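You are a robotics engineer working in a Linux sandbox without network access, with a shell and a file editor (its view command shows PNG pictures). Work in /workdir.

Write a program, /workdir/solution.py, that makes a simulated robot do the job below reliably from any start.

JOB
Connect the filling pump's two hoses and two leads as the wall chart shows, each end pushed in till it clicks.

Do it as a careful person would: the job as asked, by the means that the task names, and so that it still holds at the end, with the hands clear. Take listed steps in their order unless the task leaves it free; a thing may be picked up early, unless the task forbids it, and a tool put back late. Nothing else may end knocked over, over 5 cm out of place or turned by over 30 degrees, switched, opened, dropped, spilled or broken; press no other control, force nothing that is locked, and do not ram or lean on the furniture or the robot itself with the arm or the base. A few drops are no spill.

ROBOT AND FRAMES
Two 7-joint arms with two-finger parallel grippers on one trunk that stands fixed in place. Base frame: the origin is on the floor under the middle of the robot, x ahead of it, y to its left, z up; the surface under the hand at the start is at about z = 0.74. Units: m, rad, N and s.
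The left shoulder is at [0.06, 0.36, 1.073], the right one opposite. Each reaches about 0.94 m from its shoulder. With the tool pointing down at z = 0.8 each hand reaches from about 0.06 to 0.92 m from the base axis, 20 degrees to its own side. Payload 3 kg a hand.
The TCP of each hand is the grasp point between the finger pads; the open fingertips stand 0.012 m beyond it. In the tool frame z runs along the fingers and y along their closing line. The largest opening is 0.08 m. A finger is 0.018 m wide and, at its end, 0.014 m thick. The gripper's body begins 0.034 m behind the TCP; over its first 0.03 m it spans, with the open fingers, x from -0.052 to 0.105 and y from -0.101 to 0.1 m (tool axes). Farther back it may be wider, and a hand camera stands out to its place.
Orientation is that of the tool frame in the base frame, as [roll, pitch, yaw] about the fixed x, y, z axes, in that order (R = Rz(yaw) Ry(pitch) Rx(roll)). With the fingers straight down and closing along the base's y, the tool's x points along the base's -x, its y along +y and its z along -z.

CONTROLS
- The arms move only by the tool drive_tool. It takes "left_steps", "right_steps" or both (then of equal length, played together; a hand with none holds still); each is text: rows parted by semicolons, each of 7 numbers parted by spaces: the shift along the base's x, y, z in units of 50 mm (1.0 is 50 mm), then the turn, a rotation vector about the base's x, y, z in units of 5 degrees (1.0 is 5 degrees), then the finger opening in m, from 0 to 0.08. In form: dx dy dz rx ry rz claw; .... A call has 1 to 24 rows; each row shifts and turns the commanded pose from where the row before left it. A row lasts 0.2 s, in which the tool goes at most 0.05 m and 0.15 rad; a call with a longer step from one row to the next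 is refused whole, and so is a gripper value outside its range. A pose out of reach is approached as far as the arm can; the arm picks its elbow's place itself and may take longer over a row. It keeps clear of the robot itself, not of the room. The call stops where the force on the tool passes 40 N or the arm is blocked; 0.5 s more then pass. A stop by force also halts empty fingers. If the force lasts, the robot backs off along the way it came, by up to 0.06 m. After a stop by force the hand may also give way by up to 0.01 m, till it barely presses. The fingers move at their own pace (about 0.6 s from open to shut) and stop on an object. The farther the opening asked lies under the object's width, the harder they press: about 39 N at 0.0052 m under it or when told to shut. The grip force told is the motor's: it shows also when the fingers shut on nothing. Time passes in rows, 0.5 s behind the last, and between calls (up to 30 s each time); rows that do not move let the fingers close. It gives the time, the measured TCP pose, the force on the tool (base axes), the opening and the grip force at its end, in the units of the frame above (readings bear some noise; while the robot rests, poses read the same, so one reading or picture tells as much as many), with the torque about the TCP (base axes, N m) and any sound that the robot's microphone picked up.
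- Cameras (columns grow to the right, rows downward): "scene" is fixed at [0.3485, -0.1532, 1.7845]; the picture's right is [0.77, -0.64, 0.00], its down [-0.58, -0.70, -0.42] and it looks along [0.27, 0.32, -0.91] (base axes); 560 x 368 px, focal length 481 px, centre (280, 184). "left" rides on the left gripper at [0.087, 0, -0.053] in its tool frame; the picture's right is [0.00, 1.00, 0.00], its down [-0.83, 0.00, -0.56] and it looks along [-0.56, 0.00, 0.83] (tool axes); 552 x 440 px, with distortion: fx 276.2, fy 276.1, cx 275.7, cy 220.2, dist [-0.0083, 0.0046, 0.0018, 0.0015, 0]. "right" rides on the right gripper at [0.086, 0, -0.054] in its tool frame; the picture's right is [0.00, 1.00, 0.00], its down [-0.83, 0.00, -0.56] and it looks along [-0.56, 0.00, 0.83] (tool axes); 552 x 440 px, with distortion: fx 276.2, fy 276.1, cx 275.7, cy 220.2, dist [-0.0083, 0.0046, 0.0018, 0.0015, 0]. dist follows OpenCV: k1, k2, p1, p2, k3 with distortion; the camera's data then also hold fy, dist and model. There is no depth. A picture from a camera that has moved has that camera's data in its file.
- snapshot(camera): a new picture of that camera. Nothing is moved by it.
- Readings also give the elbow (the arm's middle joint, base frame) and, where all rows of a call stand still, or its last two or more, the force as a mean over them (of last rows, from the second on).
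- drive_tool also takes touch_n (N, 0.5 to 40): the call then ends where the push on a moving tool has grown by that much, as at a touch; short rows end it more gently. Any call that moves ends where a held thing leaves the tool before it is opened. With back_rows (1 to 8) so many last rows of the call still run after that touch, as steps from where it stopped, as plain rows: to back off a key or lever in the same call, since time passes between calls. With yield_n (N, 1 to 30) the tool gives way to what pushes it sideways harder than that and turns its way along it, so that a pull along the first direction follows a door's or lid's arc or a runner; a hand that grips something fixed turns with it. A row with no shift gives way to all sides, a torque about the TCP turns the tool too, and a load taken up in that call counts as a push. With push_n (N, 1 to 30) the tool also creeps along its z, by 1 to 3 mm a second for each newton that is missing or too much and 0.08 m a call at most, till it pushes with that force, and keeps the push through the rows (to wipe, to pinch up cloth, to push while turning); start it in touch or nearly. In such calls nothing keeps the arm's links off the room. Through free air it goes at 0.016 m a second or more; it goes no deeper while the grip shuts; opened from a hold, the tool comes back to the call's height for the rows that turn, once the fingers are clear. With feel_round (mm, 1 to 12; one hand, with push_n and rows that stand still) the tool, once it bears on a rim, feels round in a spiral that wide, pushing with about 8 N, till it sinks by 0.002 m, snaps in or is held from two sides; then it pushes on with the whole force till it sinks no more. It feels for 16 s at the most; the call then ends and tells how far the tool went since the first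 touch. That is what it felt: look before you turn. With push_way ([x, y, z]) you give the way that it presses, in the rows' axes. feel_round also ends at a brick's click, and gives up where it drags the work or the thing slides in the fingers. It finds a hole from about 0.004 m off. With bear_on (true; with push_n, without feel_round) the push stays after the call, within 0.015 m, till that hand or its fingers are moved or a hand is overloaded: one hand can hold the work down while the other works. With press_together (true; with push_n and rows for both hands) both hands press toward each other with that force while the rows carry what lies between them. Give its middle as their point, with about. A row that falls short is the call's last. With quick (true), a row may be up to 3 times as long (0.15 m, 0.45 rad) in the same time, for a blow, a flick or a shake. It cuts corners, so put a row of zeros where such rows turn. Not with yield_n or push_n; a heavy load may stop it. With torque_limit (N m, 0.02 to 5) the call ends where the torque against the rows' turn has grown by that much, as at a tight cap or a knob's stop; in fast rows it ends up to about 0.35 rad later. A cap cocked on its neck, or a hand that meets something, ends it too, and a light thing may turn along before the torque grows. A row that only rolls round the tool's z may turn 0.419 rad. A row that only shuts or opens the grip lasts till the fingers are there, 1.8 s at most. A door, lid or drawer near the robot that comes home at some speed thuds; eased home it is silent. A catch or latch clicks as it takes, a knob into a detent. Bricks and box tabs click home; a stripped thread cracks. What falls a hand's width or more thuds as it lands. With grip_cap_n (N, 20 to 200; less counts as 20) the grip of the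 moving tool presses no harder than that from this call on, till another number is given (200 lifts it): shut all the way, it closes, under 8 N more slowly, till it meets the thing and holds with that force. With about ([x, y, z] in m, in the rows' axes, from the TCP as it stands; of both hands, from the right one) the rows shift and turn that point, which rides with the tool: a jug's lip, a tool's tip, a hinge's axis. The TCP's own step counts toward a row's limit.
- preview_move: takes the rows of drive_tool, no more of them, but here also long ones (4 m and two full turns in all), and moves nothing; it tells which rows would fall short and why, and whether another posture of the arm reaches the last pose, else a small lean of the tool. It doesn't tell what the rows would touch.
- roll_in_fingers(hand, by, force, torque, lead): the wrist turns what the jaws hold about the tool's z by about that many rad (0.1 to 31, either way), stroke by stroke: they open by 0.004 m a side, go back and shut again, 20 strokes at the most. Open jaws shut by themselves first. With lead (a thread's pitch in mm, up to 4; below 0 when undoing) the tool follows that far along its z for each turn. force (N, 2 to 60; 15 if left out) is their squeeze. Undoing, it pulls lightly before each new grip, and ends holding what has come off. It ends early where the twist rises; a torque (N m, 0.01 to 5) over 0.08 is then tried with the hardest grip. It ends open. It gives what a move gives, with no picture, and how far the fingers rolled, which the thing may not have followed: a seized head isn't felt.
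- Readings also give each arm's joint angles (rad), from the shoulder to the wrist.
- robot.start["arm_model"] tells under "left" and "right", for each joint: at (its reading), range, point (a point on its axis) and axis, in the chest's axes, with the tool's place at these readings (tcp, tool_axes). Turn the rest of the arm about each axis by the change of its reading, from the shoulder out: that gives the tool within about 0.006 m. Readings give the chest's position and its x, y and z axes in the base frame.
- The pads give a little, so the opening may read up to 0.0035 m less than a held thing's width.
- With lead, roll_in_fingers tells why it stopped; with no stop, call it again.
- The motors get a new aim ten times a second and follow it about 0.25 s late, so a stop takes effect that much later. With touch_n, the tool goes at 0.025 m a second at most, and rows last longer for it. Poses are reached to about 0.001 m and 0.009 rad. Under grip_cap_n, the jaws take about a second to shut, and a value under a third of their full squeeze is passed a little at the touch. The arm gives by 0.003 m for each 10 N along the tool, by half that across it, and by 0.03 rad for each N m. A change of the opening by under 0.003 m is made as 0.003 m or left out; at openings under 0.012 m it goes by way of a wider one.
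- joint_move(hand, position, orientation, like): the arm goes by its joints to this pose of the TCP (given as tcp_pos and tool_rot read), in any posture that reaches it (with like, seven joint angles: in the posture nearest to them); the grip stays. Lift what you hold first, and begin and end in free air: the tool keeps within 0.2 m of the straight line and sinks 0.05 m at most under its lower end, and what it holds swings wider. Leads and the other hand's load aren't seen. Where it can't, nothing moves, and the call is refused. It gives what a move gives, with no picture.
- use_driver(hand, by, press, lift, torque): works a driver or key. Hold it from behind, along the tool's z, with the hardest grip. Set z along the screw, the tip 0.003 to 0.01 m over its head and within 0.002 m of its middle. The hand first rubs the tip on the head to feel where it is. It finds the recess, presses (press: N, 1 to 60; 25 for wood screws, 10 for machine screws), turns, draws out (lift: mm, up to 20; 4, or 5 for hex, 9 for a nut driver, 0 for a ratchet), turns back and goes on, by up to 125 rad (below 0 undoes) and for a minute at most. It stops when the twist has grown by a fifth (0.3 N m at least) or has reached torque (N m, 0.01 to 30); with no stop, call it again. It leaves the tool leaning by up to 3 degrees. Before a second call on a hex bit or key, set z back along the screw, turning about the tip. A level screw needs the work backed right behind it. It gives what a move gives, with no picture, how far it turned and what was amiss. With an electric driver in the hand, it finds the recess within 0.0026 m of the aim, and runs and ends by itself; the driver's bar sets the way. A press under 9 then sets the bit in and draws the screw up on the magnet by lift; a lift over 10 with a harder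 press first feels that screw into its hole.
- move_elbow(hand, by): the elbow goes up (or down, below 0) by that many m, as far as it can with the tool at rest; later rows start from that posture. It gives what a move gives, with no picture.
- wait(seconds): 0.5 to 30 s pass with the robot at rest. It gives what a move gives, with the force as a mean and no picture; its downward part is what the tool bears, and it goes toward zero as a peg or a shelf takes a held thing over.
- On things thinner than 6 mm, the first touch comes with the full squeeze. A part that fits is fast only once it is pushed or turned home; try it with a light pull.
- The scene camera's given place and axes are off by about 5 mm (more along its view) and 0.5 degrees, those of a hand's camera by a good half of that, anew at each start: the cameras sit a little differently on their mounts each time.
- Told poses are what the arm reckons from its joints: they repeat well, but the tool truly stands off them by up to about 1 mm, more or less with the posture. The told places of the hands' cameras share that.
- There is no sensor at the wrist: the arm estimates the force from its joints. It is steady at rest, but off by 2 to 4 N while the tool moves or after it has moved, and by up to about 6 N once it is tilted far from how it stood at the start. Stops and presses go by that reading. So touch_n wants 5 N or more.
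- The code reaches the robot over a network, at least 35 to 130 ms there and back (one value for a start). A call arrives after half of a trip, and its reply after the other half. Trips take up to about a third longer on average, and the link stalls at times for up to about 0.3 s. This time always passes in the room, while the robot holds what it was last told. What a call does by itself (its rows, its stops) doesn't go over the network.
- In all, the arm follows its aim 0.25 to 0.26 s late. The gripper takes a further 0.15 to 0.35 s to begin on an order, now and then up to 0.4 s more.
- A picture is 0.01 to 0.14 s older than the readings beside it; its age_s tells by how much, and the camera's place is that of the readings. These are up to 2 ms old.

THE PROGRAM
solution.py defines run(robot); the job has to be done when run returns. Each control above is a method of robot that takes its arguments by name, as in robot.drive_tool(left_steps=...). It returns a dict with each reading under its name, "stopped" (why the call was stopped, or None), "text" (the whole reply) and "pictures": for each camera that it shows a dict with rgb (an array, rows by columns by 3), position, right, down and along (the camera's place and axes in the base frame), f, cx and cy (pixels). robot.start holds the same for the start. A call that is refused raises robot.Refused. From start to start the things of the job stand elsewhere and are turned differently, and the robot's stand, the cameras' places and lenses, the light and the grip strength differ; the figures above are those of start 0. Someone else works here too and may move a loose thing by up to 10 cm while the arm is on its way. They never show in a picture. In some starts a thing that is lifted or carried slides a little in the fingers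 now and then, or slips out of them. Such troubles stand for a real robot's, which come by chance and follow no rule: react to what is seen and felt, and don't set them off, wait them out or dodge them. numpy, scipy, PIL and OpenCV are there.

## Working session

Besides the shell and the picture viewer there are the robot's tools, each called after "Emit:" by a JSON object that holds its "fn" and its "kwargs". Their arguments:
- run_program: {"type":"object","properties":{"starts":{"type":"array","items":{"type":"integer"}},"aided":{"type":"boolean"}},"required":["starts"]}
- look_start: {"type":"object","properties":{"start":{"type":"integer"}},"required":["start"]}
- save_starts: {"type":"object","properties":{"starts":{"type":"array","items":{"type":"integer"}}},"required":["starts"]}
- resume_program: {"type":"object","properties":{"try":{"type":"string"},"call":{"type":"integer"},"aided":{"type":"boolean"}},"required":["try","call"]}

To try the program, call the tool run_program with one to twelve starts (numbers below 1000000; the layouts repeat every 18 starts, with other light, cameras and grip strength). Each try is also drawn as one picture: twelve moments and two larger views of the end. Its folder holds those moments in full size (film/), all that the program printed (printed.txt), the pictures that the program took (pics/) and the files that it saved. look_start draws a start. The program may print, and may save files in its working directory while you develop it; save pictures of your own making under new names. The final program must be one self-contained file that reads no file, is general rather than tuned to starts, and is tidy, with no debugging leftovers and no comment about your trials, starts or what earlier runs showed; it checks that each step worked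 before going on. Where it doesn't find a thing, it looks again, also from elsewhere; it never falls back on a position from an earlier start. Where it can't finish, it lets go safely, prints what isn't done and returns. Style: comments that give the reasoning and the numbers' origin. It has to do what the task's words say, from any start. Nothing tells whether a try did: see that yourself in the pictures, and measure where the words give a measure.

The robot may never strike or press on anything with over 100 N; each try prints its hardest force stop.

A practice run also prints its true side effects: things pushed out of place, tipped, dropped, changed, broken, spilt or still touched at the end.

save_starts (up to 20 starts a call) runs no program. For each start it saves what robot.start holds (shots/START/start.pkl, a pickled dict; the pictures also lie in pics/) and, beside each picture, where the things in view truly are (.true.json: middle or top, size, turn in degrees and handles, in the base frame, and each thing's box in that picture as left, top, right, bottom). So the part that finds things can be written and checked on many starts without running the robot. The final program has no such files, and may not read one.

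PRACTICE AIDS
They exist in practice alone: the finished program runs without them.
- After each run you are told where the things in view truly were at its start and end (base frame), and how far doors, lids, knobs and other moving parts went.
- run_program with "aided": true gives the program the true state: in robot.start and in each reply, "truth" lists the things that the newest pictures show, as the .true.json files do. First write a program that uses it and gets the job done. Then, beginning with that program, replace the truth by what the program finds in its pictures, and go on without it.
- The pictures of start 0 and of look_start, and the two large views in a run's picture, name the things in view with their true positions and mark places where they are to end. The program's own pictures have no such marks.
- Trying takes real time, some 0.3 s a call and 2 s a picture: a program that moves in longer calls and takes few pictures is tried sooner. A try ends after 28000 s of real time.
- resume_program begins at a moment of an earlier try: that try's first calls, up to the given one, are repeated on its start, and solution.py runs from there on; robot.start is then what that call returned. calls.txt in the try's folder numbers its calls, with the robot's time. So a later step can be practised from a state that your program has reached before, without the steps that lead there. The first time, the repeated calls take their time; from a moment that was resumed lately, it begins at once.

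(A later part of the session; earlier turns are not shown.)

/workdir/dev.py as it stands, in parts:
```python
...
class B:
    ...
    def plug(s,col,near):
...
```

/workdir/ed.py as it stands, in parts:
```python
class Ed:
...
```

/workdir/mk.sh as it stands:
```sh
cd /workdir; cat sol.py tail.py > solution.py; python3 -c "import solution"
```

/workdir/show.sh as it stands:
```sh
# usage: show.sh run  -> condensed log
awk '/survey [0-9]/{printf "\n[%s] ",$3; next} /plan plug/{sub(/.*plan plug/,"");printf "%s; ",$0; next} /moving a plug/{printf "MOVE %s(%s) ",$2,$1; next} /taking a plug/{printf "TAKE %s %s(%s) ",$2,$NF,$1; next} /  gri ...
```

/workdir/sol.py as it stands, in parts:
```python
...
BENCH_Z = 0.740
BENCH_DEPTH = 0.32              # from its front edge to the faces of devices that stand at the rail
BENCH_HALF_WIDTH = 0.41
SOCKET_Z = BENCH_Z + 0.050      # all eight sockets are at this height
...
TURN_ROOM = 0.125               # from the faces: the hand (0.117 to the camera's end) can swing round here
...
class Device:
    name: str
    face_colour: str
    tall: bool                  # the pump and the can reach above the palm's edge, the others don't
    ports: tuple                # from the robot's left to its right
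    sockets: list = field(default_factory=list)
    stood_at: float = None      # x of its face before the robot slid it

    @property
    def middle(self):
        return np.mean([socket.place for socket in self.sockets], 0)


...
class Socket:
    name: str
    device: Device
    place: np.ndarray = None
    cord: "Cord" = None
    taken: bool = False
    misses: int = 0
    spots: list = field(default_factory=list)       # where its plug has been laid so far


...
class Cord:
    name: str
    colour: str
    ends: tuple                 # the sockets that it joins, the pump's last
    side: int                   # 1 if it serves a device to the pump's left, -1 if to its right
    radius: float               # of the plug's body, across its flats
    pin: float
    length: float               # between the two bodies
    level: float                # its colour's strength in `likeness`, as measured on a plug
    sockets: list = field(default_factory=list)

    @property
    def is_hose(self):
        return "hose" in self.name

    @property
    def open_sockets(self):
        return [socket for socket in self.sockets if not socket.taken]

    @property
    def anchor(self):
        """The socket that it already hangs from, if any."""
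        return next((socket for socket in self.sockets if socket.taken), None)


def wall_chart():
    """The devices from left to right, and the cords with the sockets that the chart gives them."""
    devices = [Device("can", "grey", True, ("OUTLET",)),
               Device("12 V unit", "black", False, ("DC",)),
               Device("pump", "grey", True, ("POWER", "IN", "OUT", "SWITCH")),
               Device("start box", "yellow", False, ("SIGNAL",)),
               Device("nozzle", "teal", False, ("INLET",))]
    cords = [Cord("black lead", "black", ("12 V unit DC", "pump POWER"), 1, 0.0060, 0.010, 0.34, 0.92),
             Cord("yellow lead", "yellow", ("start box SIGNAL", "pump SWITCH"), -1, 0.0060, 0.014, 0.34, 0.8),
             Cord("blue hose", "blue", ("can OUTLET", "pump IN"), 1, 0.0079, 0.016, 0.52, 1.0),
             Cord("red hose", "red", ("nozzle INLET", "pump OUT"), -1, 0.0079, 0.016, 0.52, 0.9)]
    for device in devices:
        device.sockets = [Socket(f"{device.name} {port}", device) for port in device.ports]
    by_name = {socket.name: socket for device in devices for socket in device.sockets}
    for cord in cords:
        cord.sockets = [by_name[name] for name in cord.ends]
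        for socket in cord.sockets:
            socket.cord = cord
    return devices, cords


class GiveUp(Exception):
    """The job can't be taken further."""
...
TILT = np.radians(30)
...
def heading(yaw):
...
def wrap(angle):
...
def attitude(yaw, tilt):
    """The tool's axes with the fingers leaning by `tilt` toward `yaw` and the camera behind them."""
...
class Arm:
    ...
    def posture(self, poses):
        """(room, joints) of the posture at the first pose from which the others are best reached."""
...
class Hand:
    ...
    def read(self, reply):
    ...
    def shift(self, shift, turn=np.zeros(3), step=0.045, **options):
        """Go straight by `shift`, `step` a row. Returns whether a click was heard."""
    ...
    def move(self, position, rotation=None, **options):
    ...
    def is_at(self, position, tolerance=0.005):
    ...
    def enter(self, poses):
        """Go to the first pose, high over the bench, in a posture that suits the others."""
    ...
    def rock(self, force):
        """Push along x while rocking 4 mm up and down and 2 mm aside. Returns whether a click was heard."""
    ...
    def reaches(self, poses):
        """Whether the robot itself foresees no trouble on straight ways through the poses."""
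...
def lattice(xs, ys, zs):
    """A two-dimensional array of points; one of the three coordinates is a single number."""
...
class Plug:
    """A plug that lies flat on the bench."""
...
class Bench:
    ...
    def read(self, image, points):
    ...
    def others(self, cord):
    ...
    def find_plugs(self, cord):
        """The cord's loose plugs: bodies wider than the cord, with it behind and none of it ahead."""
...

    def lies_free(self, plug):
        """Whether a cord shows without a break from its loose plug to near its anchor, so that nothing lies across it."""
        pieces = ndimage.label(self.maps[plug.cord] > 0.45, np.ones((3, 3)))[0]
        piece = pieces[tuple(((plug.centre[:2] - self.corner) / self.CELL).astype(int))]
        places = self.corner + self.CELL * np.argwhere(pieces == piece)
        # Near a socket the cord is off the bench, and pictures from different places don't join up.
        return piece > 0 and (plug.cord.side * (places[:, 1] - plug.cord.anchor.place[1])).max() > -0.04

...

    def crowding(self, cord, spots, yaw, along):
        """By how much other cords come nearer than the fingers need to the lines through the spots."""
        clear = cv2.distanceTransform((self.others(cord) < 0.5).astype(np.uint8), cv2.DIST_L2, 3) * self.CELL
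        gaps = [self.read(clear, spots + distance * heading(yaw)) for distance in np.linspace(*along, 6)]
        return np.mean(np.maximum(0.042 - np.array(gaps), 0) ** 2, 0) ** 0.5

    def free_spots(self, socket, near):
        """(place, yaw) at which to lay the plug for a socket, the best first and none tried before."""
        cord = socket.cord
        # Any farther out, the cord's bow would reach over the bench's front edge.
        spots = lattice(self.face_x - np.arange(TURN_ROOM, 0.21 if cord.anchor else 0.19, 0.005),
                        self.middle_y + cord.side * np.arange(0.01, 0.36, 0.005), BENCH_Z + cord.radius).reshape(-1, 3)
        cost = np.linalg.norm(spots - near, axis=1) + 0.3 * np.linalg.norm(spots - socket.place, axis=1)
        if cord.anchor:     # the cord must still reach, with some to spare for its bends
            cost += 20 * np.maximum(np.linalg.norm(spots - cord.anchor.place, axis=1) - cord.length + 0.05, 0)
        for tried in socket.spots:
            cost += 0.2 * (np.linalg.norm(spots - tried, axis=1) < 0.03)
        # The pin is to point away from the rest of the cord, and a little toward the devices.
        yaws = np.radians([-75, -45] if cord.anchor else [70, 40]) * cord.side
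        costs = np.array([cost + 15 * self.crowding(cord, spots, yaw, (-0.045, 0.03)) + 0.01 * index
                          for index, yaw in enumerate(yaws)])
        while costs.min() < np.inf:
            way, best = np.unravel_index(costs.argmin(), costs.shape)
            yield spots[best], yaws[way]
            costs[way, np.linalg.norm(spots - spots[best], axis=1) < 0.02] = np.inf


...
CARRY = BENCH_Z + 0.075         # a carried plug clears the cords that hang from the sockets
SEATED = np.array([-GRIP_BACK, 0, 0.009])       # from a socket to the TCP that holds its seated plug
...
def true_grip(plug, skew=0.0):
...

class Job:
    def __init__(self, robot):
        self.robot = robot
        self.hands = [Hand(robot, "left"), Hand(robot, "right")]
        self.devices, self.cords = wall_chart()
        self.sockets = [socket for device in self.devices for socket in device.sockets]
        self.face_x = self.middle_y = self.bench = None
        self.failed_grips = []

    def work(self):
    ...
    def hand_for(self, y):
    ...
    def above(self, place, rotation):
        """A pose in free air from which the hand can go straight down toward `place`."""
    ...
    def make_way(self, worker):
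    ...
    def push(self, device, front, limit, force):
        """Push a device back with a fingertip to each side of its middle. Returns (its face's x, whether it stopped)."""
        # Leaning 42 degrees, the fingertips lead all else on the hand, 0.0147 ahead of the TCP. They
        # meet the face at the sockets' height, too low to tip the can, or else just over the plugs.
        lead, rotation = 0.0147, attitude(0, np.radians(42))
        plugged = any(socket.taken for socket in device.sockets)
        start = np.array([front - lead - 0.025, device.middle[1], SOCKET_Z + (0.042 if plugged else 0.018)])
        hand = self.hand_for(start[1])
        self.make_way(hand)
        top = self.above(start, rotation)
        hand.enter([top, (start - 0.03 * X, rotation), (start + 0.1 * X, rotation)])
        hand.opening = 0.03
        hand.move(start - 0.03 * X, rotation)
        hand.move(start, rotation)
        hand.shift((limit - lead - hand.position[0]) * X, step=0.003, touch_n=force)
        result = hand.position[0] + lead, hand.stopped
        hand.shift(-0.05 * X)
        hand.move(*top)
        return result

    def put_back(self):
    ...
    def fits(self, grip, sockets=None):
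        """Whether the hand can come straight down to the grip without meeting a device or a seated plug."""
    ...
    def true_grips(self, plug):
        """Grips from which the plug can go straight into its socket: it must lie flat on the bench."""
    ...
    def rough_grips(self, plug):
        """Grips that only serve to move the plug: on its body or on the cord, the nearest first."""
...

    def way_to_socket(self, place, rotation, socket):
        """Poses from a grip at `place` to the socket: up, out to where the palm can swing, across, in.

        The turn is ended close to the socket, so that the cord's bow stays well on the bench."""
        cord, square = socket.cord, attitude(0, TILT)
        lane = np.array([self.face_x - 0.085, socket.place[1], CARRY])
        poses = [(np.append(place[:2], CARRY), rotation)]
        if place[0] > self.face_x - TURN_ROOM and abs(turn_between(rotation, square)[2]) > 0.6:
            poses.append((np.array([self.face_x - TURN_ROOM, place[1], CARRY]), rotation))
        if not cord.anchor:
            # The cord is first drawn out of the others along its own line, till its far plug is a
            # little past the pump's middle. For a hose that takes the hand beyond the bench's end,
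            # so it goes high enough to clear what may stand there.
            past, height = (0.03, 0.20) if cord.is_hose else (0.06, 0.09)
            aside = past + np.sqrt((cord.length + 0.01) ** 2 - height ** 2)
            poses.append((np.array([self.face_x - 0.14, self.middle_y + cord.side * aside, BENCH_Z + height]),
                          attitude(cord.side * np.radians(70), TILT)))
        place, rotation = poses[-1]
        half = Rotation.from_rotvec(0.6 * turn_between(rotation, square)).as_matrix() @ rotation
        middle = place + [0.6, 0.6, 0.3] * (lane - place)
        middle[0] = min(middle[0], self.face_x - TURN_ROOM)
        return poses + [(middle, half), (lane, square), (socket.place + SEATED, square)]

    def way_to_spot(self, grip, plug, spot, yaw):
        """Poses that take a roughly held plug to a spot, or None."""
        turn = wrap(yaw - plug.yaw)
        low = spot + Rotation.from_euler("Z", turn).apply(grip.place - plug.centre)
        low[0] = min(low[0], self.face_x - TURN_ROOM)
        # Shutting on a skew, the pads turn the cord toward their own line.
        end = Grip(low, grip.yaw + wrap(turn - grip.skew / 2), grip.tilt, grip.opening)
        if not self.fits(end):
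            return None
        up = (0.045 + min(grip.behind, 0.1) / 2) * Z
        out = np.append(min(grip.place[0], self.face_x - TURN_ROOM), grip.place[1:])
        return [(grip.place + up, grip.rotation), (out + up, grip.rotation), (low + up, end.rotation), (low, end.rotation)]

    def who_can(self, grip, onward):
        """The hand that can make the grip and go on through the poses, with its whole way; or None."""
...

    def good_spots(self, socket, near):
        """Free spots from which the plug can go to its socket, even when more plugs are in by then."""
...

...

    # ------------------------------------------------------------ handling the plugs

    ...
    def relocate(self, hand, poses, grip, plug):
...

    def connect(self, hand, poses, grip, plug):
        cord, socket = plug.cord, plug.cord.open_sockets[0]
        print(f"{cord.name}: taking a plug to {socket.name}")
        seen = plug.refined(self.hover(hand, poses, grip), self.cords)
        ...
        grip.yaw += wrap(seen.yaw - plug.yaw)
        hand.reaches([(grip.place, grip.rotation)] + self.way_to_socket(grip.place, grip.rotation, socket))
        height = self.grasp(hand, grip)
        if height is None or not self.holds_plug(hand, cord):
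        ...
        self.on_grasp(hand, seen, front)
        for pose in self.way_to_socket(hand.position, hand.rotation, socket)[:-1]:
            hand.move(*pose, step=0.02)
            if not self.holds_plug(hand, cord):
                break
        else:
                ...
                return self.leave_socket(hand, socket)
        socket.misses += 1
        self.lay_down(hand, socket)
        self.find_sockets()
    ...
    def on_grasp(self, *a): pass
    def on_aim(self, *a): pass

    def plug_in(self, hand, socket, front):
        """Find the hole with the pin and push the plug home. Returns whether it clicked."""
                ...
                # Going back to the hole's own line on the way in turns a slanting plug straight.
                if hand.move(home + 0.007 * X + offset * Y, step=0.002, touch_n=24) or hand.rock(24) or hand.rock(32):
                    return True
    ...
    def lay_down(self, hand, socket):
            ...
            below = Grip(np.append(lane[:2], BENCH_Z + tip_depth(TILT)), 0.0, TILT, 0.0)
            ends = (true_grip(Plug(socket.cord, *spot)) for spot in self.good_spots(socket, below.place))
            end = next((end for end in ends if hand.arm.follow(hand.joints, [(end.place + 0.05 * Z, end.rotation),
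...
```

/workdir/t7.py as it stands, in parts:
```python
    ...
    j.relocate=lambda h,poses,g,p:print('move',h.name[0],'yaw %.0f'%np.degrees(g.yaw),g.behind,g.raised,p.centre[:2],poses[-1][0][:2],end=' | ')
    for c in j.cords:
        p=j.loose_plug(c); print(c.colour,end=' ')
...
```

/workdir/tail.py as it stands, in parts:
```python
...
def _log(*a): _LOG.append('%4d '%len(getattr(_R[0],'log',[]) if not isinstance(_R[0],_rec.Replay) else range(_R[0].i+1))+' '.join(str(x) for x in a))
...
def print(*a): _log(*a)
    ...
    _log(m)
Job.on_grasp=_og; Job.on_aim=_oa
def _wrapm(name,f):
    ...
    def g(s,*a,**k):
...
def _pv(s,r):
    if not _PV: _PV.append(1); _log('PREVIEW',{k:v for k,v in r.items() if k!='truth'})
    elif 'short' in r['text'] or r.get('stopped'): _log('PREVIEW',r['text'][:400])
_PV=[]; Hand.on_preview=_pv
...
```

```bash
cd /workdir; cp sol.py parts/sol_v3.py; cat ed.py; cat > e1.py <<'E'
from ed import Ed
e=Ed('sol.py')
s=open('sol.py').read()
def between(a,b,new):
    global s
    i=s.index(a); j=s.index(b,i); s=s[:i]+new+s[j:]
def rep(a,b):
    global s
    assert s.count(a)==1,(s.count(a),a); s=s.replace(a,b)
rep('''    taken: bool = False
    misses: int = 0
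    spots: list = field(default_factory=list)       # where its plug has been laid so far
''','''    taken: bool = False
''')
rep('''    sockets: list = field(default_factory=list)

    @property
    def is_hose''','''    sockets: list = field(default_factory=list)
    misses: int = 0
    spots: list = field(default_factory=list)       # where its plugs have been laid so far

    @property
    def is_hose''')
rep('''    ends: tuple                 # the sockets that it joins, the pump's last
    side: int                   # 1 if it serves a device to the pump's left, -1 if to its right
''','''    ends: tuple                 # the sockets that it joins
''')
rep('"pump POWER"), 1,','"pump POWER"),'); rep('"pump SWITCH"), -1,','"pump SWITCH"),'); rep('"pump IN"), 1,','"pump IN"),'); rep('"pump OUT"), -1,','"pump OUT"),')
rep('''        return next((socket for socket in self.sockets if socket.taken), None)
''','''        return next((socket for socket in self.sockets if socket.taken), None)

    def toward_partner(self, socket):
        """1 if the cord's other socket is to the left of this one, else -1."""
        return np.sign(np.mean([end.place[1] for end in self.sockets]) - socket.place[1])
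''')
between('    def lies_free(self, plug):','    def crowding(','')
between('    def crowding(','        while costs.min() < np.inf:','''    def crowding(self, cord, spots, yaws):
        """By how much other cords come nearer than the fingers need to plugs that would lie at the spots."""
        clear = cv2.distanceTransform((self.others(cord) < 0.5).astype(np.uint8), cv2.DIST_L2, 3) * self.CELL
        gaps = [self.read(clear, spots + along * heading(yaws)) for along in np.linspace(-0.045, 0.03, 6)]
        return np.mean(np.maximum(0.042 - np.array(gaps), 0) ** 2, 0) ** 0.5

    def free_spots(self, cord, near, side):
        """(place, yaw) at which to lay a plug with its pin toward `side`, the best first and none tried before."""
        # Any farther out, the cord's bow would reach over the bench's front edge.
        spots = lattice(self.face_x - np.arange(TURN_ROOM, 0.25, 0.005),
                        self.middle_y + np.arange(-0.36, 0.36, 0.005), BENCH_Z + cord.radius).reshape(-1, 3)
        cost = np.linalg.norm(spots - near, axis=1) + 3 * np.maximum(self.face_x - 0.19 - spots[:, 0], 0)
        if cord.anchor:     # the cord must still reach, with some to spare for its bends
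            cost += 20 * np.maximum(np.linalg.norm(spots - cord.anchor.place, axis=1) - cord.length + 0.05, 0)
        for tried in cord.spots:
            cost += 0.2 * (np.linalg.norm(spots - tried, axis=1) < 0.03)
        yaws = side * np.radians([75, 45])
        costs = np.array([cost + 15 * self.crowding(cord, spots, yaw) + 0.01 * index for index, yaw in enumerate(yaws)])
''')
rep('''class Job:
''','''class Course:
    """The line along which a hanging cord is let down, measured back from the socket for its held plug.

    It runs straight out from the socket, then bends by `turn` toward the cord's other socket."""

    def __init__(self, socket, straight, turn):
        cord = socket.cord
        self.socket = socket
        self.along = np.arange(0, cord.length + 0.1, 0.005)
        self.yaws = -cord.toward_partner(socket) * np.clip((self.along - straight) / (cord.length / 6), 0, turn)
        self.points = socket.place + SEATED - 0.005 * np.cumsum(heading(self.yaws), 0)
        place, yaw = self.at(cord.length)
        self.plug = Plug(cord, np.append(place[:2], BENCH_Z + cord.radius), wrap(yaw + np.pi))      # the far one

    def at(self, along):
        index = np.searchsorted(self.along, along)
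        return self.points[index], self.yaws[index]

    def poses(self):
        """The hand's way from where the far pin hangs just over the bench.

        It sinks a little less than it goes forward, so the far plug tips over with its pin trailing."""
        length = self.socket.cord.length
        poses = []
        for along in np.linspace(length + 0.06, 0.12, 5):
            place, yaw = self.at(along)
            poses.append((np.append(place[:2], BENCH_Z + 0.03 + 0.93 * along), attitude(np.clip(yaw, -1.2, 1.2), TILT)))
        return poses


class Job:
''')
between('        # Leaning 42 degrees, the fingertips lead','        result = hand.position[0] + lead','''        # They meet the face at the sockets' height, too low to tip the can, or else just over the plugs.
        lead = 0.0146       # of the fingertips ahead of the TCP
        plugged = any(socket.taken for socket in device.sockets)
        start = np.array([front - lead - 0.022, device.middle[1], SOCKET_Z + (0.042 if plugged else 0.018)])
        end = np.append(limit - lead, start[1:])
        hand = self.hand_for(start[1])
        way = [(place, self.steepest_lean(hand, place)) for place in (start, end)]
        top = self.above(*way[0])
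        self.make_way(hand)
        hand.enter([top] + way)
        hand.opening = 0.03
        hand.move(*way[0])
        if not hand.is_at(start):
            hand.move(*top)
            return front, False
        hand.move(*way[1], step=0.003, touch_n=force)
''')
rep('''        hand.shift(-0.05 * X)
        hand.move(*top)
        return result
''','''        hand.shift(np.array([-0.03, 0, 0.01]))
        hand.move(*top)
        return result

    def steepest_lean(self, hand, place):
        """From 37 degrees on, the fingertips lead all else on the hand; near its shoulder the wrist can't bend so far."""
        leans = [attitude(0, tilt) for tilt in np.radians([42, 40, 38, 36, 33, 30])]
        return next((lean for lean in leans if hand.arm.posture([(place, lean)])[0] > 0.05), leans[-1])
''')
between('    def way_to_socket(','    def way_to_spot(','''    def way_up(self, grip, cord):
        """Poses that lift a loose cord by its plug till it hangs clear of the bench and of all other cords.

        They lean toward the bench's middle, so whatever is dragged along stays on the bench."""
        top = np.array([self.face_x - 0.19, 0.7 * grip.place[1] + 0.3 * self.middle_y, BENCH_Z + cord.length + 0.12])
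        return [(np.append(grip.place[:2], CARRY), grip.rotation), (top, grip.rotation)]

    def way_to_socket(self, grip, socket, course=None):
        """Poses from a grip to the socket: a first plug goes up and along a course, a second one straight across."""
        square = attitude(0, TILT)
        lane = np.array([self.face_x - 0.085, socket.place[1], CARRY])
        if course:
            poses, down = self.way_up(grip, socket.cord), course.poses()
            top, over = poses[-1][0], np.append(down[0][0][:2], poses[-1][0][2])
            halfway = attitude((grip.yaw + np.clip(course.yaws[-1], -1.2, 1.2)) / 2, TILT)
            poses += [((top + over) / 2, halfway), (over, down[0][1])] + down
        else:
            place = np.append(grip.place[:2], CARRY)
            poses = [(place, grip.rotation)]
            if place[0] > self.face_x - TURN_ROOM and abs(grip.yaw) > 0.6:      # out to where the palm can swing
                place = np.append(self.face_x - TURN_ROOM, place[1:])
                poses.append((place, grip.rotation))
            # The turn is ended close to the socket, so that the cord's bow stays well on the bench.
            middle = place + 0.6 * (lane - place)
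            middle[0] = min(middle[0], self.face_x - TURN_ROOM)
            poses.append((middle, attitude(0.4 * grip.yaw, TILT)))
        return poses + [(lane, square), (socket.place + SEATED, square)]

''')
between('    def good_spots(','    # ------------------------------------------------------------ handling the plugs','''    def can_go_on(self, plug, socket):
        """Whether a plug that lay so could be taken straight to the socket or, if that is None, be lifted."""
        grip = true_grip(plug)
        onward = self.way_to_socket(grip, socket) if socket else self.way_up(grip, plug.cord)
        seated = [other for other in self.sockets if other.taken or (other.cord is plug.cord and other is not socket)]
        return self.fits(replace(grip, place=grip.place + 0.01 * X), seated) and bool(self.who_can(grip, onward))

    def good_spots(self, cord, near, side):
        """The best free spots from which a plug can go on."""
        socket = cord.anchor and cord.open_sockets[0]
        return (spot for spot in islice(self.bench.free_spots(cord, near, side), 30) if self.can_go_on(Plug(cord, *spot), socket))

    def good_courses(self, cord):
        """Courses that leave the far plug on bare bench, well clear of its edges and of the devices; the best first."""
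        courses = [Course(socket, straight, turn) for socket in cord.sockets
                   for straight in np.arange(0.05, 0.2, 0.01) for turn in np.radians([80, 95, 110, 125])]
        courses = [course for course in courses if course.points[:, 0].min() > self.face_x - BENCH_DEPTH + 0.05
                   and course.plug.centre[0] < self.face_x - TURN_ROOM - 0.015
                   and abs(course.points[-1][1] - self.middle_y) < BENCH_HALF_WIDTH + 0.04]
        spots, yaws = (np.array([getattr(course.plug, name) for course in courses]) for name in ("centre", "yaw"))
        costs = 15 * self.bench.crowding(cord, spots, yaws) + 0.5 * np.abs(self.face_x - 0.17 - spots[:, 0]) + 0.01 * np.abs(yaws)
        for index in costs.argsort()[:40]:
            course = courses[index]
            if self.can_go_on(course.plug, next(socket for socket in cord.sockets if socket is not course.socket)):
                yield course

    def next_step(self):
        """Handle one plug.

        A cord is finished before the next is begun: while it is still on top of all others, its
        second end can't wind round any of them. Leads go before hoses, whose wide loops would cover them."""
        cords = [cord for cord in self.cords if cord.open_sockets]

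        def rank(cord):
            return cord.misses // 3, not cord.anchor, cord.is_hose

        for turn in sorted({rank(cord) for cord in cords}):
            plugs = [plug for cord in cords if rank(cord) == turn for plug in self.bench.find_plugs(cord)]
            # Plugs on their cord's own side of the bench come first, and of those the front ones.
            plugs.sort(key=lambda plug: ((plug.centre[1] - self.middle_y) * (plug.cord.sockets[0].place[1] - self.middle_y) < 0,
                                         plug.centre[0]))
            if any(self.try_to_connect(plug) for plug in plugs) or any(self.try_to_move(plug) for plug in plugs):
                return
        raise GiveUp("no plug can be reached")

    def try_to_connect(self, plug):
        cord, grips = plug.cord, list(self.true_grips(plug))
        for course in [None] if cord.anchor else islice(self.good_courses(cord), 6 if grips else 0):
            socket = course.socket if course else cord.open_sockets[0]
            for grip in grips:
                plan = self.who_can(grip, self.way_to_socket(grip, socket, course))
                if plan:
                    self.connect(*plan, grip, plug, socket, course)
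                    return True
        return False

    def try_to_move(self, plug):
        cord = plug.cord
        # The pin is to point away from the rest of the cord.
        side = cord.toward_partner(cord.anchor) if cord.anchor else np.copysign(1, np.sin(plug.yaw))
        spots = list(islice(self.good_spots(cord, plug.centre, side), 4))
        for grip in islice(self.rough_grips(plug), 24):
            for spot, yaw in spots:
                way = self.way_to_spot(grip, plug, spot, yaw)
                plan = way and self.who_can(grip, way)
                if plan:
                    cord.spots.append(spot)
                    self.relocate(*plan, grip, plug)
                    return True
        return False

''')
rep('''    def connect(self, hand, poses, grip, plug):
        cord, socket = plug.cord, plug.cord.open_sockets[0]
''','''    def connect(self, hand, poses, grip, plug, socket, course):
        cord = plug.cord
''')
rep('''        hand.reaches([(grip.place, grip.rotation)] + self.way_to_socket(grip.place, grip.rotation, socket))
''','''        way = self.way_to_socket(grip, socket, course)
        hand.reaches([(grip.place, grip.rotation)] + way)
''')
rep('''        for pose in self.way_to_socket(hand.position, hand.rotation, socket)[:-1]:
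            hand.move(*pose, step=0.02)
''','''        for pose in way[:-1]:
            hand.move(*pose, step=0.02)
            self.on_way(hand, cord, course, pose)
''')
rep('''        socket.misses += 1
''','''        cord.misses += 1
''')
rep("    def on_aim(self, *a): pass\n","    def on_aim(self, *a): pass\n    def on_way(self, *a): pass\n")
rep("hand.rock(32)","hand.rock(30)")
rep("self.good_spots(socket, below.place))","self.good_spots(socket.cord, below.place, -socket.cord.toward_partner(socket)))")
open('sol.py','w').write(s)
t=open('tail.py').read()
t=t.replace("Job.on_grasp=_og;","""def _ow(s,hand,cord,course,pose):
    if not course or not _WAY or hand.position[2]<.83: return
    r=s.robot.snapshot(camera='scene'); n=cord.colour+(' coupling' if cord.is_hose else ' plug')
    ts=[t for t in r.get('truth',[]) if t['name']==n and np.linalg.norm(np.array(t['centre'])-hand.position)>.04]
    hi=[(t['name'],round(t['centre'][2]-.74,3)) for t in r.get('truth',[]) if ('plug' in t['name'] or 'coupling' in t['name']) and t['name']!=n and .755<t['centre'][2] and abs(t['centre'][2]-.79)>.002]
    _log('   way hand',(hand.position-[0,0,.74])*1e3,'far',[((np.array(t['centre'])-[0,0,.74])*1e3).round().tolist()+[t['tilt']] for t in ts],'goal',course.plug.centre[:2]*1e3,'%.0f'%np.degrees(course.plug.yaw),hi)
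_WAY=True
Job.on_way=_ow; Job.on_grasp=_og;""")
t=t.replace("""    if not _PV: _PV.append(1); _log('PREVIEW',{k:v for k,v in r.items() if k!='truth'})
    elif 'short' in r['text'] or r.get('stopped'): _log""","""    if 'every row is in reach' not in r['text']: _log""")
open('tail.py','w').write(t)
u=open('show.sh').read().replace('/clicked/{next}','/clicked/{next} / way hand/{next}'); open('show.sh','w').write(u)
u=open('t7.py').read(); i=u.index("    for c in j.cords:")
u=u[:i]+'''    j.connect=lambda h,poses,g,p,so,c:print(h.name[0],'yaw %.0f'%np.degrees(g.yaw),so.name,(c.plug.centre[:2]-[j.face_x,j.middle_y]),'%.0f'%np.degrees(c.plug.yaw),end=' | ')
    for c in j.cords:
        ps=j.bench.find_plugs(c); print('\\n   ',c.colour,len(ps),end=' ')
        for p in ps:
            if not j.try_to_connect(p) and not j.try_to_move(p): print('STUCK',end=' | ')
    print('%.1f'%(time.time()-t0))
'''
open('t7.py','w').write(u)
E
python3 e1.py && sh mk.sh && python3 t7.py
```

```text
class Ed:
    def __init__(s,f): s.f=f; s.s=open(f).read()
    def rep(s,a,b):
        assert a in s.s,a
        s.s=s.s.replace(a,b)
    def cut(s,a,b,new):
        i=s.s.index(a); j=s.s.index(b,i); s.s=s.s[:i]+new+s.s[j:]
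    def save(s): open(s.f,'w').write(s.s)
18 
    black 2 move l yaw -74 0.047 0.0 [0.616 0.058] [0.489 0.078] | move l yaw 30 0.0 0.0 [0.66  0.418] [0.596 0.447] | 
    yellow 2 move l yaw 101 0.0 0.0075 [0.594 0.193] [0.536 0.287] | move r yaw -40 0.0 0.0 [ 0.628 -0.174] [ 0.596 -0.193] | 
    blue 2 move r yaw -68 0.031 0.0 [ 0.593 -0.07 ] [ 0.584 -0.188] | l yaw 101 pump IN [-0.177  0.342] 70 | 
    red 2 r yaw -80 pump OUT [-0.145 -0.322] -55 | l yaw 85 nozzle INLET [-0.246 -0.006] 85 | 6.7
19 
    black 2 move l yaw 42 0.0 0.0075 [0.631 0.33 ] [0.551 0.325] | move r yaw -95 0.031 0.0 [ 0.595 -0.036] [ 0.553 -0.15 ] | 
    yellow 2 move r yaw -102 0.0 0.0 [ 0.607 -0.129] [ 0.596 -0.18 ] | move l yaw -59 0.0 0.0045 [0.621 0.236] [0.536 0.265] | 
    blue 2 l yaw -88 pump IN [-0.177  0.347] 70 | l yaw 107 pump IN [-0.177  0.347] 70 | 
    red 2 move r yaw -101 0.0 0.0 [ 0.523 -0.084] [ 0.531 -0.085] | move l yaw 35 0.0 0.0 [0.631 0.456] [0.586 0.43 ] | 20.1
20 
    black 2 l yaw 68 pump POWER [-0.151  0.313] 85 | move l yaw -118 0.0 0.0075 [0.541 0.041] [0.506 0.034] | 
    yellow 2 r yaw 118 pump SWITCH [-0.151 -0.32 ] -85 | STUCK | 
    blue 2 l yaw -86 pump IN [-0.177  0.344] 70 | l yaw 98 pump IN [-0.177  0.344] 70 | 
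    red 2 r yaw -82 pump OUT [-0.145 -0.319] -55 | move l yaw 41 0.0 0.0045 [0.626 0.303] [0.576 0.449] | 5.3
21 
    black 2 l yaw -104 pump POWER [-0.151  0.315] 85 | move l yaw 92 0.031 0.0 [0.525 0.371] [0.609 0.405] | 
    yellow 2 move l yaw -48 0.0 0.0 [0.685 0.184] [0.641 0.21 ] | l yaw -78 start box SIGNAL [-0.14   0.038] 85 | 
    blue 2 move r yaw -88 0.0 0.0 [ 0.563 -0.084] [ 0.541 -0.09 ] | l yaw 88 pump IN [-0.145  0.313] 55 | 
    red 2 move l yaw 95 0.031 0.0 [0.583 0.333] [0.61  0.305] | l yaw -88 nozzle INLET [-0.17   0.072] 85 | 3.1
22 
    black 2 move l yaw -68 0.031 0.0 [0.591 0.088] [0.573 0.222] | l yaw 102 pump POWER [-0.26   0.216] 85 | 
    yellow 2 move r yaw -82 0.0 0.0075 [ 0.61  -0.113] [ 0.556 -0.013] | move l yaw 104 0.0 0.0075 [0.521 0.244] [0.596 0.302] | 
    blue 2 l yaw -95 pump IN [-0.145  0.315] 55 | move l yaw 84 0.0 0.0 [0.538 0.445] [0.571 0.427] | 
    red 2 move r yaw -99 0.0 0.0 [ 0.563 -0.259] [ 0.596 -0.208] | move l yaw 39 0.031 0.0 [0.653 0.282] [0.59  0.277] | 2.7
23 
    black 2 l yaw -68 pump POWER [-0.172  0.339] 100 | move l yaw 94 0.0 0.0 [0.552 0.425] [0.551 0.424] | 
    yellow 2 move l yaw 98 0.0 0.0075 [0.55  0.175] [0.596 0.339] | move r yaw -54 0.0 0.0 [ 0.621 -0.184] [ 0.531 -0.236] | 
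    blue 2 move r yaw -87 0.0 0.0 [ 0.455 -0.164] [ 0.526 -0.166] | l yaw 92 can OUTLET [-0.235  0.003] -85 | 
    red 2 r yaw -84 pump OUT [-0.19  -0.344] -70 | move l yaw 92 0.047 0.0 [0.525 0.309] [0.489 0.268] | 9.1
24 
    black 2 l yaw -106 pump POWER [-0.151  0.326] 85 | l yaw 75 pump POWER [-0.151  0.326] 85 | 
    yellow 2 move r yaw -47 0.0 0.0 [ 0.677 -0.1  ] [ 0.646 -0.146] | move l yaw -47 0.0 0.0 [0.688 0.268] [0.646 0.294] | 
    blue 2 l yaw 101 can OUTLET [-0.246  0.01 ] -85 | l yaw -78 can OUTLET [-0.246  0.01 ] -85 | 
    red 2 move l yaw 96 0.0 0.0 [0.555 0.532] [0.586 0.529] | move l yaw 118 0.095 0.0 [0.694 0.004] [0.551 0.029] | 8.2
25 
    black 2 l yaw 83 12 V unit DC [-0.238  0.056] -85 | move l yaw -110 0.0 0.0 [0.585 0.059] [0.551 0.015] | 
    yellow 2 move r yaw -84 0.031 0.0 [ 0.647 -0.146] [ 0.568 -0.145] | move l yaw 26 0.0 0.0 [0.707 0.211] [0.526 0.165] | 
    blue 2 move l yaw 92 0.0 0.0 [0.589 0.446] [0.586 0.41 ] | move r yaw -52 0.031 0.0 [ 0.688 -0.09 ] [ 0.569 -0.145] | 
    red 2 move l yaw 97 0.0 0.0075 [0.567 0.304] [0.536 0.255] | r yaw -78 pump OUT [-0.19  -0.342] -70 | 3.6
26 
    black 2 move r yaw -79 0.0 0.0075 [0.576 0.047] [0.521 0.039] | l yaw 88 12 V unit DC [-0.205 -0.011] -100 | 
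    yellow 2 move l yaw 92 0.0 0.0 [0.598 0.165] [0.521 0.099] | move r yaw -88 0.0 0.0 [ 0.613 -0.202] [ 0.596 -0.201] | 
    blue 2 l yaw -94 can OUTLET [-0.224 -0.019] -85 | l yaw 77 can OUTLET [-0.224 -0.019] -85 | 
    red 2 l yaw -89 nozzle INLET [-0.19  -0.018] 70 | l yaw 109 nozzle INLET [-0.19  -0.018] 70 | 22.1
```

Emit:
{"fn": "run_program", "kwargs": {"starts": [54,55,56,58,60,61], "aided": true}}

```text
start 54: the program ran to its end; ended at 1560 s after 1200 calls; force stops 0; side effects: none; picture: runs/014_start54/film.png
truly, at the start (base frame, m): blue hose middle [0.507, 0.19, 0.745]; blue coupling middle [0.44, 0.464, 0.748], turned -135.0 degrees; blue coupling middle [0.598, -0.078, 0.749], turned 113.0 degrees; red hose middle [0.561, 0.064, 0.744]; red coupling middle [0.589, 0.346, 0.748], turned -135.0 degrees; red coupling middle [0.534, -0.218, 0.748], turned -66.0 degrees; black lead middle [0.619, 0.238, 0.743]; black plug middle [0.662, 0.422, 0.746], turned 165.0 degrees; black plug middle [0.619, 0.051, 0.747], turned 110.0 degrees; yellow lead middle [0.614, 0.009, 0.743]; yellow plug middle [0.593, 0.2, 0.746], turned 57.0 degrees; yellow plug middle [0.631, -0.183, 0.746], turned 24.0 degrees; white supply can middle [0.753, 0.441, 0.838], turned -96.0 degrees; power unit middle [0.745, 0.305, 0.785], turned -97.0 degrees; yellow switch box middle [0.742, -0.091, 0.787], turned -90.0 degrees
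truly, at the end (base frame, m): blue hose middle [0.587, 0.293, 0.764]; blue coupling middle [0.715, 0.443, 0.79], turned 160.0 degrees; blue coupling middle [0.715, 0.134, 0.79], turned 91.0 degrees; red hose middle [0.562, -0.098, 0.754]; red coupling middle [0.49, -0.353, 0.748], turned -89.0 degrees; red coupling middle [0.715, 0.076, 0.79], turned -17.0 degrees; black lead middle [0.618, 0.261, 0.765]; black plug middle [0.711, 0.309, 0.79], turned 89.0 degrees; black plug middle [0.712, 0.192, 0.79], turned 90.0 degrees; yellow lead middle [0.616, -0.028, 0.766]; yellow plug middle [0.714, 0.018, 0.79], turned 90.0 degrees; yellow plug middle [0.714, -0.091, 0.79], turned 90.0 degrees; tester spray middle [0.376, -0.702, 0.779], turned -90.0 degrees; yellow cloth middle [0.528, -0.5, 0.757], its own corners [[0.487, -0.56, 0.742], [0.463, -0.434, 0.764], [0.562, -0.524, 0.782], [0.589, -0.623, 0.742]], 26% lying open; white tester jar middle [0.496, -0.732, 0.766], turned -90.0 degrees; teal balm jar middle [0.531, 0.756, 0.757], turned 170.0 degrees
truly, parts that move: light switch rocker turns from -7 (shut) to 7 (open) degrees: 7 at the start, 7 to 7 on the way, 7 at the end
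clicks 7 takes 15 moves 3 rocks 11 aims 45 odd 2 cpu 57 ['1199 Stopped: no plug can be reached', '1201 Not done: the red hose is not in nozzle INLET.']

start 55: the program ran to its end; ended at 583 s after 418 calls; force stops 0; side effects: none; picture: runs/014_start55/film.png
truly, at the start (base frame, m): blue hose middle [0.457, 0.138, 0.744]; blue coupling middle [0.448, 0.421, 0.748], turned -161.0 degrees; blue coupling middle [0.468, -0.145, 0.748], turned -119.0 degrees; red hose middle [0.576, 0.187, 0.744]; red coupling middle [0.631, 0.465, 0.748], turned -150.0 degrees; red coupling middle [0.521, -0.091, 0.748], turned -36.0 degrees; black lead middle [0.61, 0.149, 0.744]; black plug middle [0.631, 0.336, 0.746], turned 67.0 degrees; black plug middle [0.594, -0.04, 0.746], turned 170.0 degrees; yellow lead middle [0.617, 0.056, 0.744]; yellow plug middle [0.62, 0.247, 0.746], turned -15.0 degrees; yellow plug middle [0.605, -0.134, 0.746], turned 166.0 degrees; yellow switch box middle [0.745, -0.097, 0.787], turned -105.0 degrees; nozzle stand middle [0.731, -0.23, 0.853], turned -90.0 degrees
truly, at the end (base frame, m): blue hose middle [0.495, 0.247, 0.754]; blue coupling middle [0.715, 0.134, 0.79], turned -130.0 degrees; blue coupling middle [0.416, 0.488, 0.748], turned 0.0 degrees; red hose middle [0.54, -0.081, 0.754]; red coupling middle [0.533, -0.338, 0.749], turned -158.0 degrees; red coupling middle [0.715, 0.076, 0.79], turned 69.0 degrees; black lead middle [0.618, 0.256, 0.765]; black plug middle [0.712, 0.31, 0.79], turned 105.0 degrees; black plug middle [0.712, 0.192, 0.79], turned 69.0 degrees; yellow lead middle [0.616, -0.029, 0.767]; yellow plug middle [0.714, -0.094, 0.79], turned -90.0 degrees; yellow plug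 middle [0.714, 0.018, 0.79], turned -20.0 degrees; tester spray middle [0.376, -0.702, 0.779], turned -90.0 degrees; yellow cloth middle [0.529, -0.498, 0.758], its own corners [[0.487, -0.56, 0.743], [0.463, -0.434, 0.764], [0.56, -0.522, 0.782], [0.589, -0.623, 0.742]], 27% lying open; white tester jar middle [0.496, -0.732, 0.766], turned -90.0 degrees; teal balm jar middle [0.531, 0.756, 0.757], turned 170.0 degrees
truly, parts that move: light switch rocker turns from -7 (shut) to 7 (open) degrees: 7 at the start, 7 to 7 on the way, 7 at the end
clicks 6 takes 7 moves 2 rocks 0 aims 6 odd 0 cpu 41 [' 417 Stopped: no plug can be reached', ' 419 Not done: the blue hose is not in can OUTLET.']

start 56: the program ran to its end; ended at 1679 s after 1150 calls; force stops 2, the hardest at 40 N; side effects: delivery hose a on the floor; delivery hose b on the floor; picture: runs/014_start56/film.png
truly, at the start (base frame, m): blue hose middle [0.553, 0.194, 0.744]; blue coupling middle [0.508, 0.472, 0.748], turned -147.0 degrees; blue coupling middle [0.593, -0.086, 0.748], turned 96.0 degrees; red hose middle [0.56, 0.04, 0.745]; red coupling middle [0.63, 0.314, 0.748], turned 85.0 degrees; red coupling middle [0.505, -0.238, 0.748], turned -19.0 degrees; black lead middle [0.589, 0.215, 0.745]; black plug middle [0.614, 0.403, 0.746], turned -13.0 degrees; black plug middle [0.538, 0.035, 0.748], turned 68.0 degrees; yellow lead middle [0.583, -0.017, 0.745]; yellow plug middle [0.517, 0.162, 0.747], turned 118.0 degrees; yellow plug middle [0.631, -0.203, 0.746], turned 20.0 degrees; light switch rocker middle [0.833, 0.2, 1.243], turned to 7.0 degrees (shut -7.0, open 7.0); yellow switch box middle [0.721, -0.09, 0.787], turned -103.0 degrees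; nozzle stand middle [0.756, -0.217, 0.853], turned -91.0 degrees; white supply can middle [0.751, 0.434, 0.838], turned -86.0 degrees
truly, at the end (base frame, m): blue hose middle [0.57, -0.075, 0.745]; blue coupling middle [0.53, 0.204, 0.748], turned -152.0 degrees; blue coupling middle [0.576, -0.355, 0.748], turned 179.0 degrees; red hose middle [0.426, 0.298, 0.006]; red coupling middle [0.206, 0.298, 0.008], turned 121.0 degrees; red coupling middle [0.475, 0.099, 0.009], turned 159.0 degrees; black lead middle [0.587, 0.237, 0.759]; black plug middle [0.71, 0.192, 0.79], turned 102.0 degrees; black plug middle [0.558, 0.285, 0.749], turned -132.0 degrees; yellow lead middle [0.621, -0.049, 0.766]; yellow plug middle [0.69, -0.085, 0.79], turned -88.0 degrees; yellow plug middle [0.714, 0.018, 0.79], turned -90.0 degrees; tester spray middle [0.376, -0.702, 0.779], turned -90.0 degrees; yellow cloth middle [0.529, -0.498, 0.758], its own corners [[0.488, -0.56, 0.743], [0.463, -0.434, 0.764], [0.56, -0.522, 0.782], [0.589, -0.623, 0.742]], 27% lying open; white tester jar middle [0.496, -0.732, 0.766], turned -90.0 degrees; teal balm jar middle [0.531, 0.756, 0.757], turned 170.0 degrees
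truly, parts that move: light switch rocker turns from -7 (shut) to 7 (open) degrees: 7 at the start, 7 to 7 on the way, 7 at the end
clicks 3 takes 28 moves 17 rocks 2 aims 6 odd 0 cpu 60 ['1151 Not done: the blue hose is not in can OUTLET.', '1151 Not done: the black lead is not in 12 V unit DC.']

start 58: the program ran to its end; ended at 1187 s after 876 calls; force stops 1, the hardest at 40 N; side effects: none; picture: runs/014_start58/film.png
truly, at the start (base frame, m): blue hose middle [0.51, 0.172, 0.745]; blue coupling middle [0.538, 0.454, 0.748], turned 90.0 degrees; blue coupling middle [0.486, -0.109, 0.748], turned -35.0 degrees; red hose middle [0.607, 0.012, 0.744]; red coupling middle [0.654, 0.291, 0.748], turned -150.0 degrees; red coupling middle [0.561, -0.267, 0.748], turned -53.0 degrees; black lead middle [0.536, 0.266, 0.743]; black plug middle [0.495, 0.451, 0.746], turned 35.0 degrees; black plug middle [0.592, 0.084, 0.746], turned 49.0 degrees; yellow lead middle [0.568, 0.067, 0.744]; yellow plug middle [0.517, 0.252, 0.746], turned 16.0 degrees; yellow plug middle [0.61, -0.12, 0.747], turned 100.0 degrees; light switch rocker middle [0.834, 0.2, 1.243], turned to 7.0 degrees (shut -7.0, open 7.0); nozzle stand middle [0.762, -0.231, 0.853], turned -85.0 degrees; yellow switch box middle [0.776, -0.1, 0.787], turned -90.0 degrees; white supply can middle [0.739, 0.438, 0.838], turned -94.0 degrees
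truly, at the end (base frame, m): blue hose middle [0.529, 0.282, 0.754]; blue coupling middle [0.715, 0.124, 0.79], turned 175.0 degrees; blue coupling middle [0.506, 0.537, 0.748], turned -12.0 degrees; red hose middle [0.461, 0.059, 0.719]; red coupling middle [0.715, 0.066, 0.79], turned -24.0 degrees; black lead middle [0.616, 0.245, 0.764]; black plug middle [0.712, 0.182, 0.79], turned 116.0 degrees; black plug middle [0.712, 0.299, 0.789], turned -12.0 degrees; yellow lead middle [0.616, -0.04, 0.766]; yellow plug middle [0.714, -0.1, 0.79], turned -91.0 degrees; yellow plug middle [0.714, 0.008, 0.79], turned -49.0 degrees; tester spray middle [0.376, -0.702, 0.779], turned -90.0 degrees; yellow cloth middle [0.529, -0.498, 0.758], its own corners [[0.487, -0.56, 0.743], [0.463, -0.434, 0.764], [0.56, -0.522, 0.782], [0.589, -0.623, 0.742]], 27% lying open; white tester jar middle [0.496, -0.732, 0.766], turned -90.0 degrees; teal balm jar middle [0.531, 0.756, 0.757], turned 170.0 degrees
truly, parts that move: light switch rocker turns from -7 (shut) to 7 (open) degrees: 7 at the start, 7 to 7 on the way, 7 at the end
clicks 6 takes 6 moves 16 rocks 0 aims 16 odd 0 cpu 64 [' 875 Stopped: no plug can be reached', ' 877 Not done: the blue hose is not in can OUTLET.']

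start 60: the program ran to its end; ended at 1288 s after 992 calls; force stops 1, the hardest at 40 N; side effects: none; picture: runs/014_start60/film.png
truly, at the start (base frame, m): blue hose middle [0.569, 0.209, 0.745]; blue coupling middle [0.507, 0.485, 0.748], turned -150.0 degrees; blue coupling middle [0.634, -0.067, 0.748], turned -121.0 degrees; red hose middle [0.598, 0.263, 0.747]; red coupling middle [0.552, 0.541, 0.748], turned 7.0 degrees; red coupling middle [0.695, 0.0, 0.752], turned -153.0 degrees; black lead middle [0.586, 0.271, 0.743]; black plug middle [0.637, 0.454, 0.746], turned -138.0 degrees; black plug middle [0.534, 0.089, 0.746], turned -66.0 degrees; yellow lead middle [0.681, 0.087, 0.743]; yellow plug middle [0.687, 0.279, 0.746], turned 33.0 degrees; yellow plug middle [0.676, -0.105, 0.746], turned 29.0 degrees
truly, at the end (base frame, m): blue hose middle [0.605, 0.387, 0.754]; blue coupling middle [0.661, 0.62, 0.748], turned 142.0 degrees; blue coupling middle [0.765, 0.237, 0.79], turned -79.0 degrees; red hose middle [0.636, 0.03, 0.764]; red coupling middle [0.765, 0.179, 0.79], turned -132.0 degrees; red coupling middle [0.765, -0.127, 0.79], turned 71.0 degrees; black lead middle [0.657, 0.348, 0.765]; black plug middle [0.762, 0.295, 0.79], turned 141.0 degrees; black plug middle [0.744, 0.396, 0.79], turned -91.0 degrees; yellow lead middle [0.667, 0.058, 0.764]; yellow plug middle [0.764, 0.004, 0.79], turned -115.0 degrees; yellow plug middle [0.764, 0.121, 0.79], turned -91.0 degrees; tester spray middle [0.426, -0.602, 0.779], turned -90.0 degrees; white tester jar middle [0.546, -0.632, 0.766], turned -90.0 degrees; yellow cloth middle [0.579, -0.398, 0.758], its own corners [[0.537, -0.46, 0.743],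 [0.513, -0.334, 0.764], [0.61, -0.422, 0.782], [0.639, -0.523, 0.742]], 27% lying open
clicks 8 takes 13 moves 3 rocks 6 aims 30 odd 31 cpu 49 []

start 61: the program ran to its end; ended at 747 s after 573 calls; force stops 1, the hardest at 40 N; side effects: none; picture: runs/014_start61/film.png
truly, at the start (base frame, m): blue hose middle [0.623, 0.177, 0.745]; blue coupling middle [0.589, 0.456, 0.748], turned -166.0 degrees; blue coupling middle [0.691, -0.098, 0.748], turned -41.0 degrees; red hose middle [0.598, 0.032, 0.744]; red coupling middle [0.566, 0.313, 0.748], turned -86.0 degrees; red coupling middle [0.638, -0.249, 0.748], turned -10.0 degrees; black lead middle [0.631, 0.237, 0.744]; black plug middle [0.659, 0.424, 0.746], turned -1.0 degrees; black plug middle [0.581, 0.056, 0.753], turned -156.0 degrees; yellow lead middle [0.659, 0.037, 0.745]; yellow plug middle [0.711, 0.22, 0.746], turned -11.0 degrees; yellow plug middle [0.647, -0.153, 0.746], turned -174.0 degrees; white supply can middle [0.776, 0.438, 0.838], turned -88.0 degrees; light switch rocker middle [0.883, 0.2, 1.243], turned to 7.0 degrees (shut -7.0, open 7.0); power unit middle [0.826, 0.31, 0.785], turned -90.0 degrees; filling pump middle [0.785, 0.101, 0.817], turned -92.0 degrees
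truly, at the end (base frame, m): blue hose middle [0.638, 0.285, 0.764]; blue coupling middle [0.765, 0.125, 0.79], turned 177.0 degrees; blue coupling middle [0.765, 0.439, 0.79], turned -136.0 degrees; red hose middle [0.593, -0.096, 0.754]; red coupling middle [0.578, -0.358, 0.749], turned -162.0 degrees; red coupling middle [0.765, 0.067, 0.79], turned -90.0 degrees; black lead middle [0.667, 0.254, 0.765]; black plug middle [0.761, 0.311, 0.79], turned 149.0 degrees; black plug middle [0.762, 0.183, 0.79], turned 90.0 degrees; yellow lead middle [0.664, -0.035, 0.768]; yellow plug middle [0.764, -0.091, 0.79], turned -90.0 degrees; yellow plug middle [0.764, 0.009, 0.79], turned -90.0 degrees; tester spray middle [0.426, -0.702, 0.779], turned -90.0 degrees; yellow cloth middle [0.579, -0.498, 0.758], its own corners [[0.538, -0.56, 0.742], [0.513, -0.434, 0.764], [0.611, -0.522, 0.782], [0.639, -0.623, 0.742]], 27% lying open; white tester jar middle [0.546, -0.732, 0.766], turned -90.0 degrees; teal balm jar middle [0.581, 0.756, 0.757], turned 170.0 degrees
truly, parts that move: light switch rocker turns from -7 (shut) to 7 (open) degrees: 7 at the start, 7 to 7 on the way, 7 at the end
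clicks 7 takes 8 moves 1 rocks 4 aims 20 odd 1 cpu 32 [' 572 Stopped: no plug can be reached', ' 574 Not done: the red hose is not in nozzle INLET.']
```

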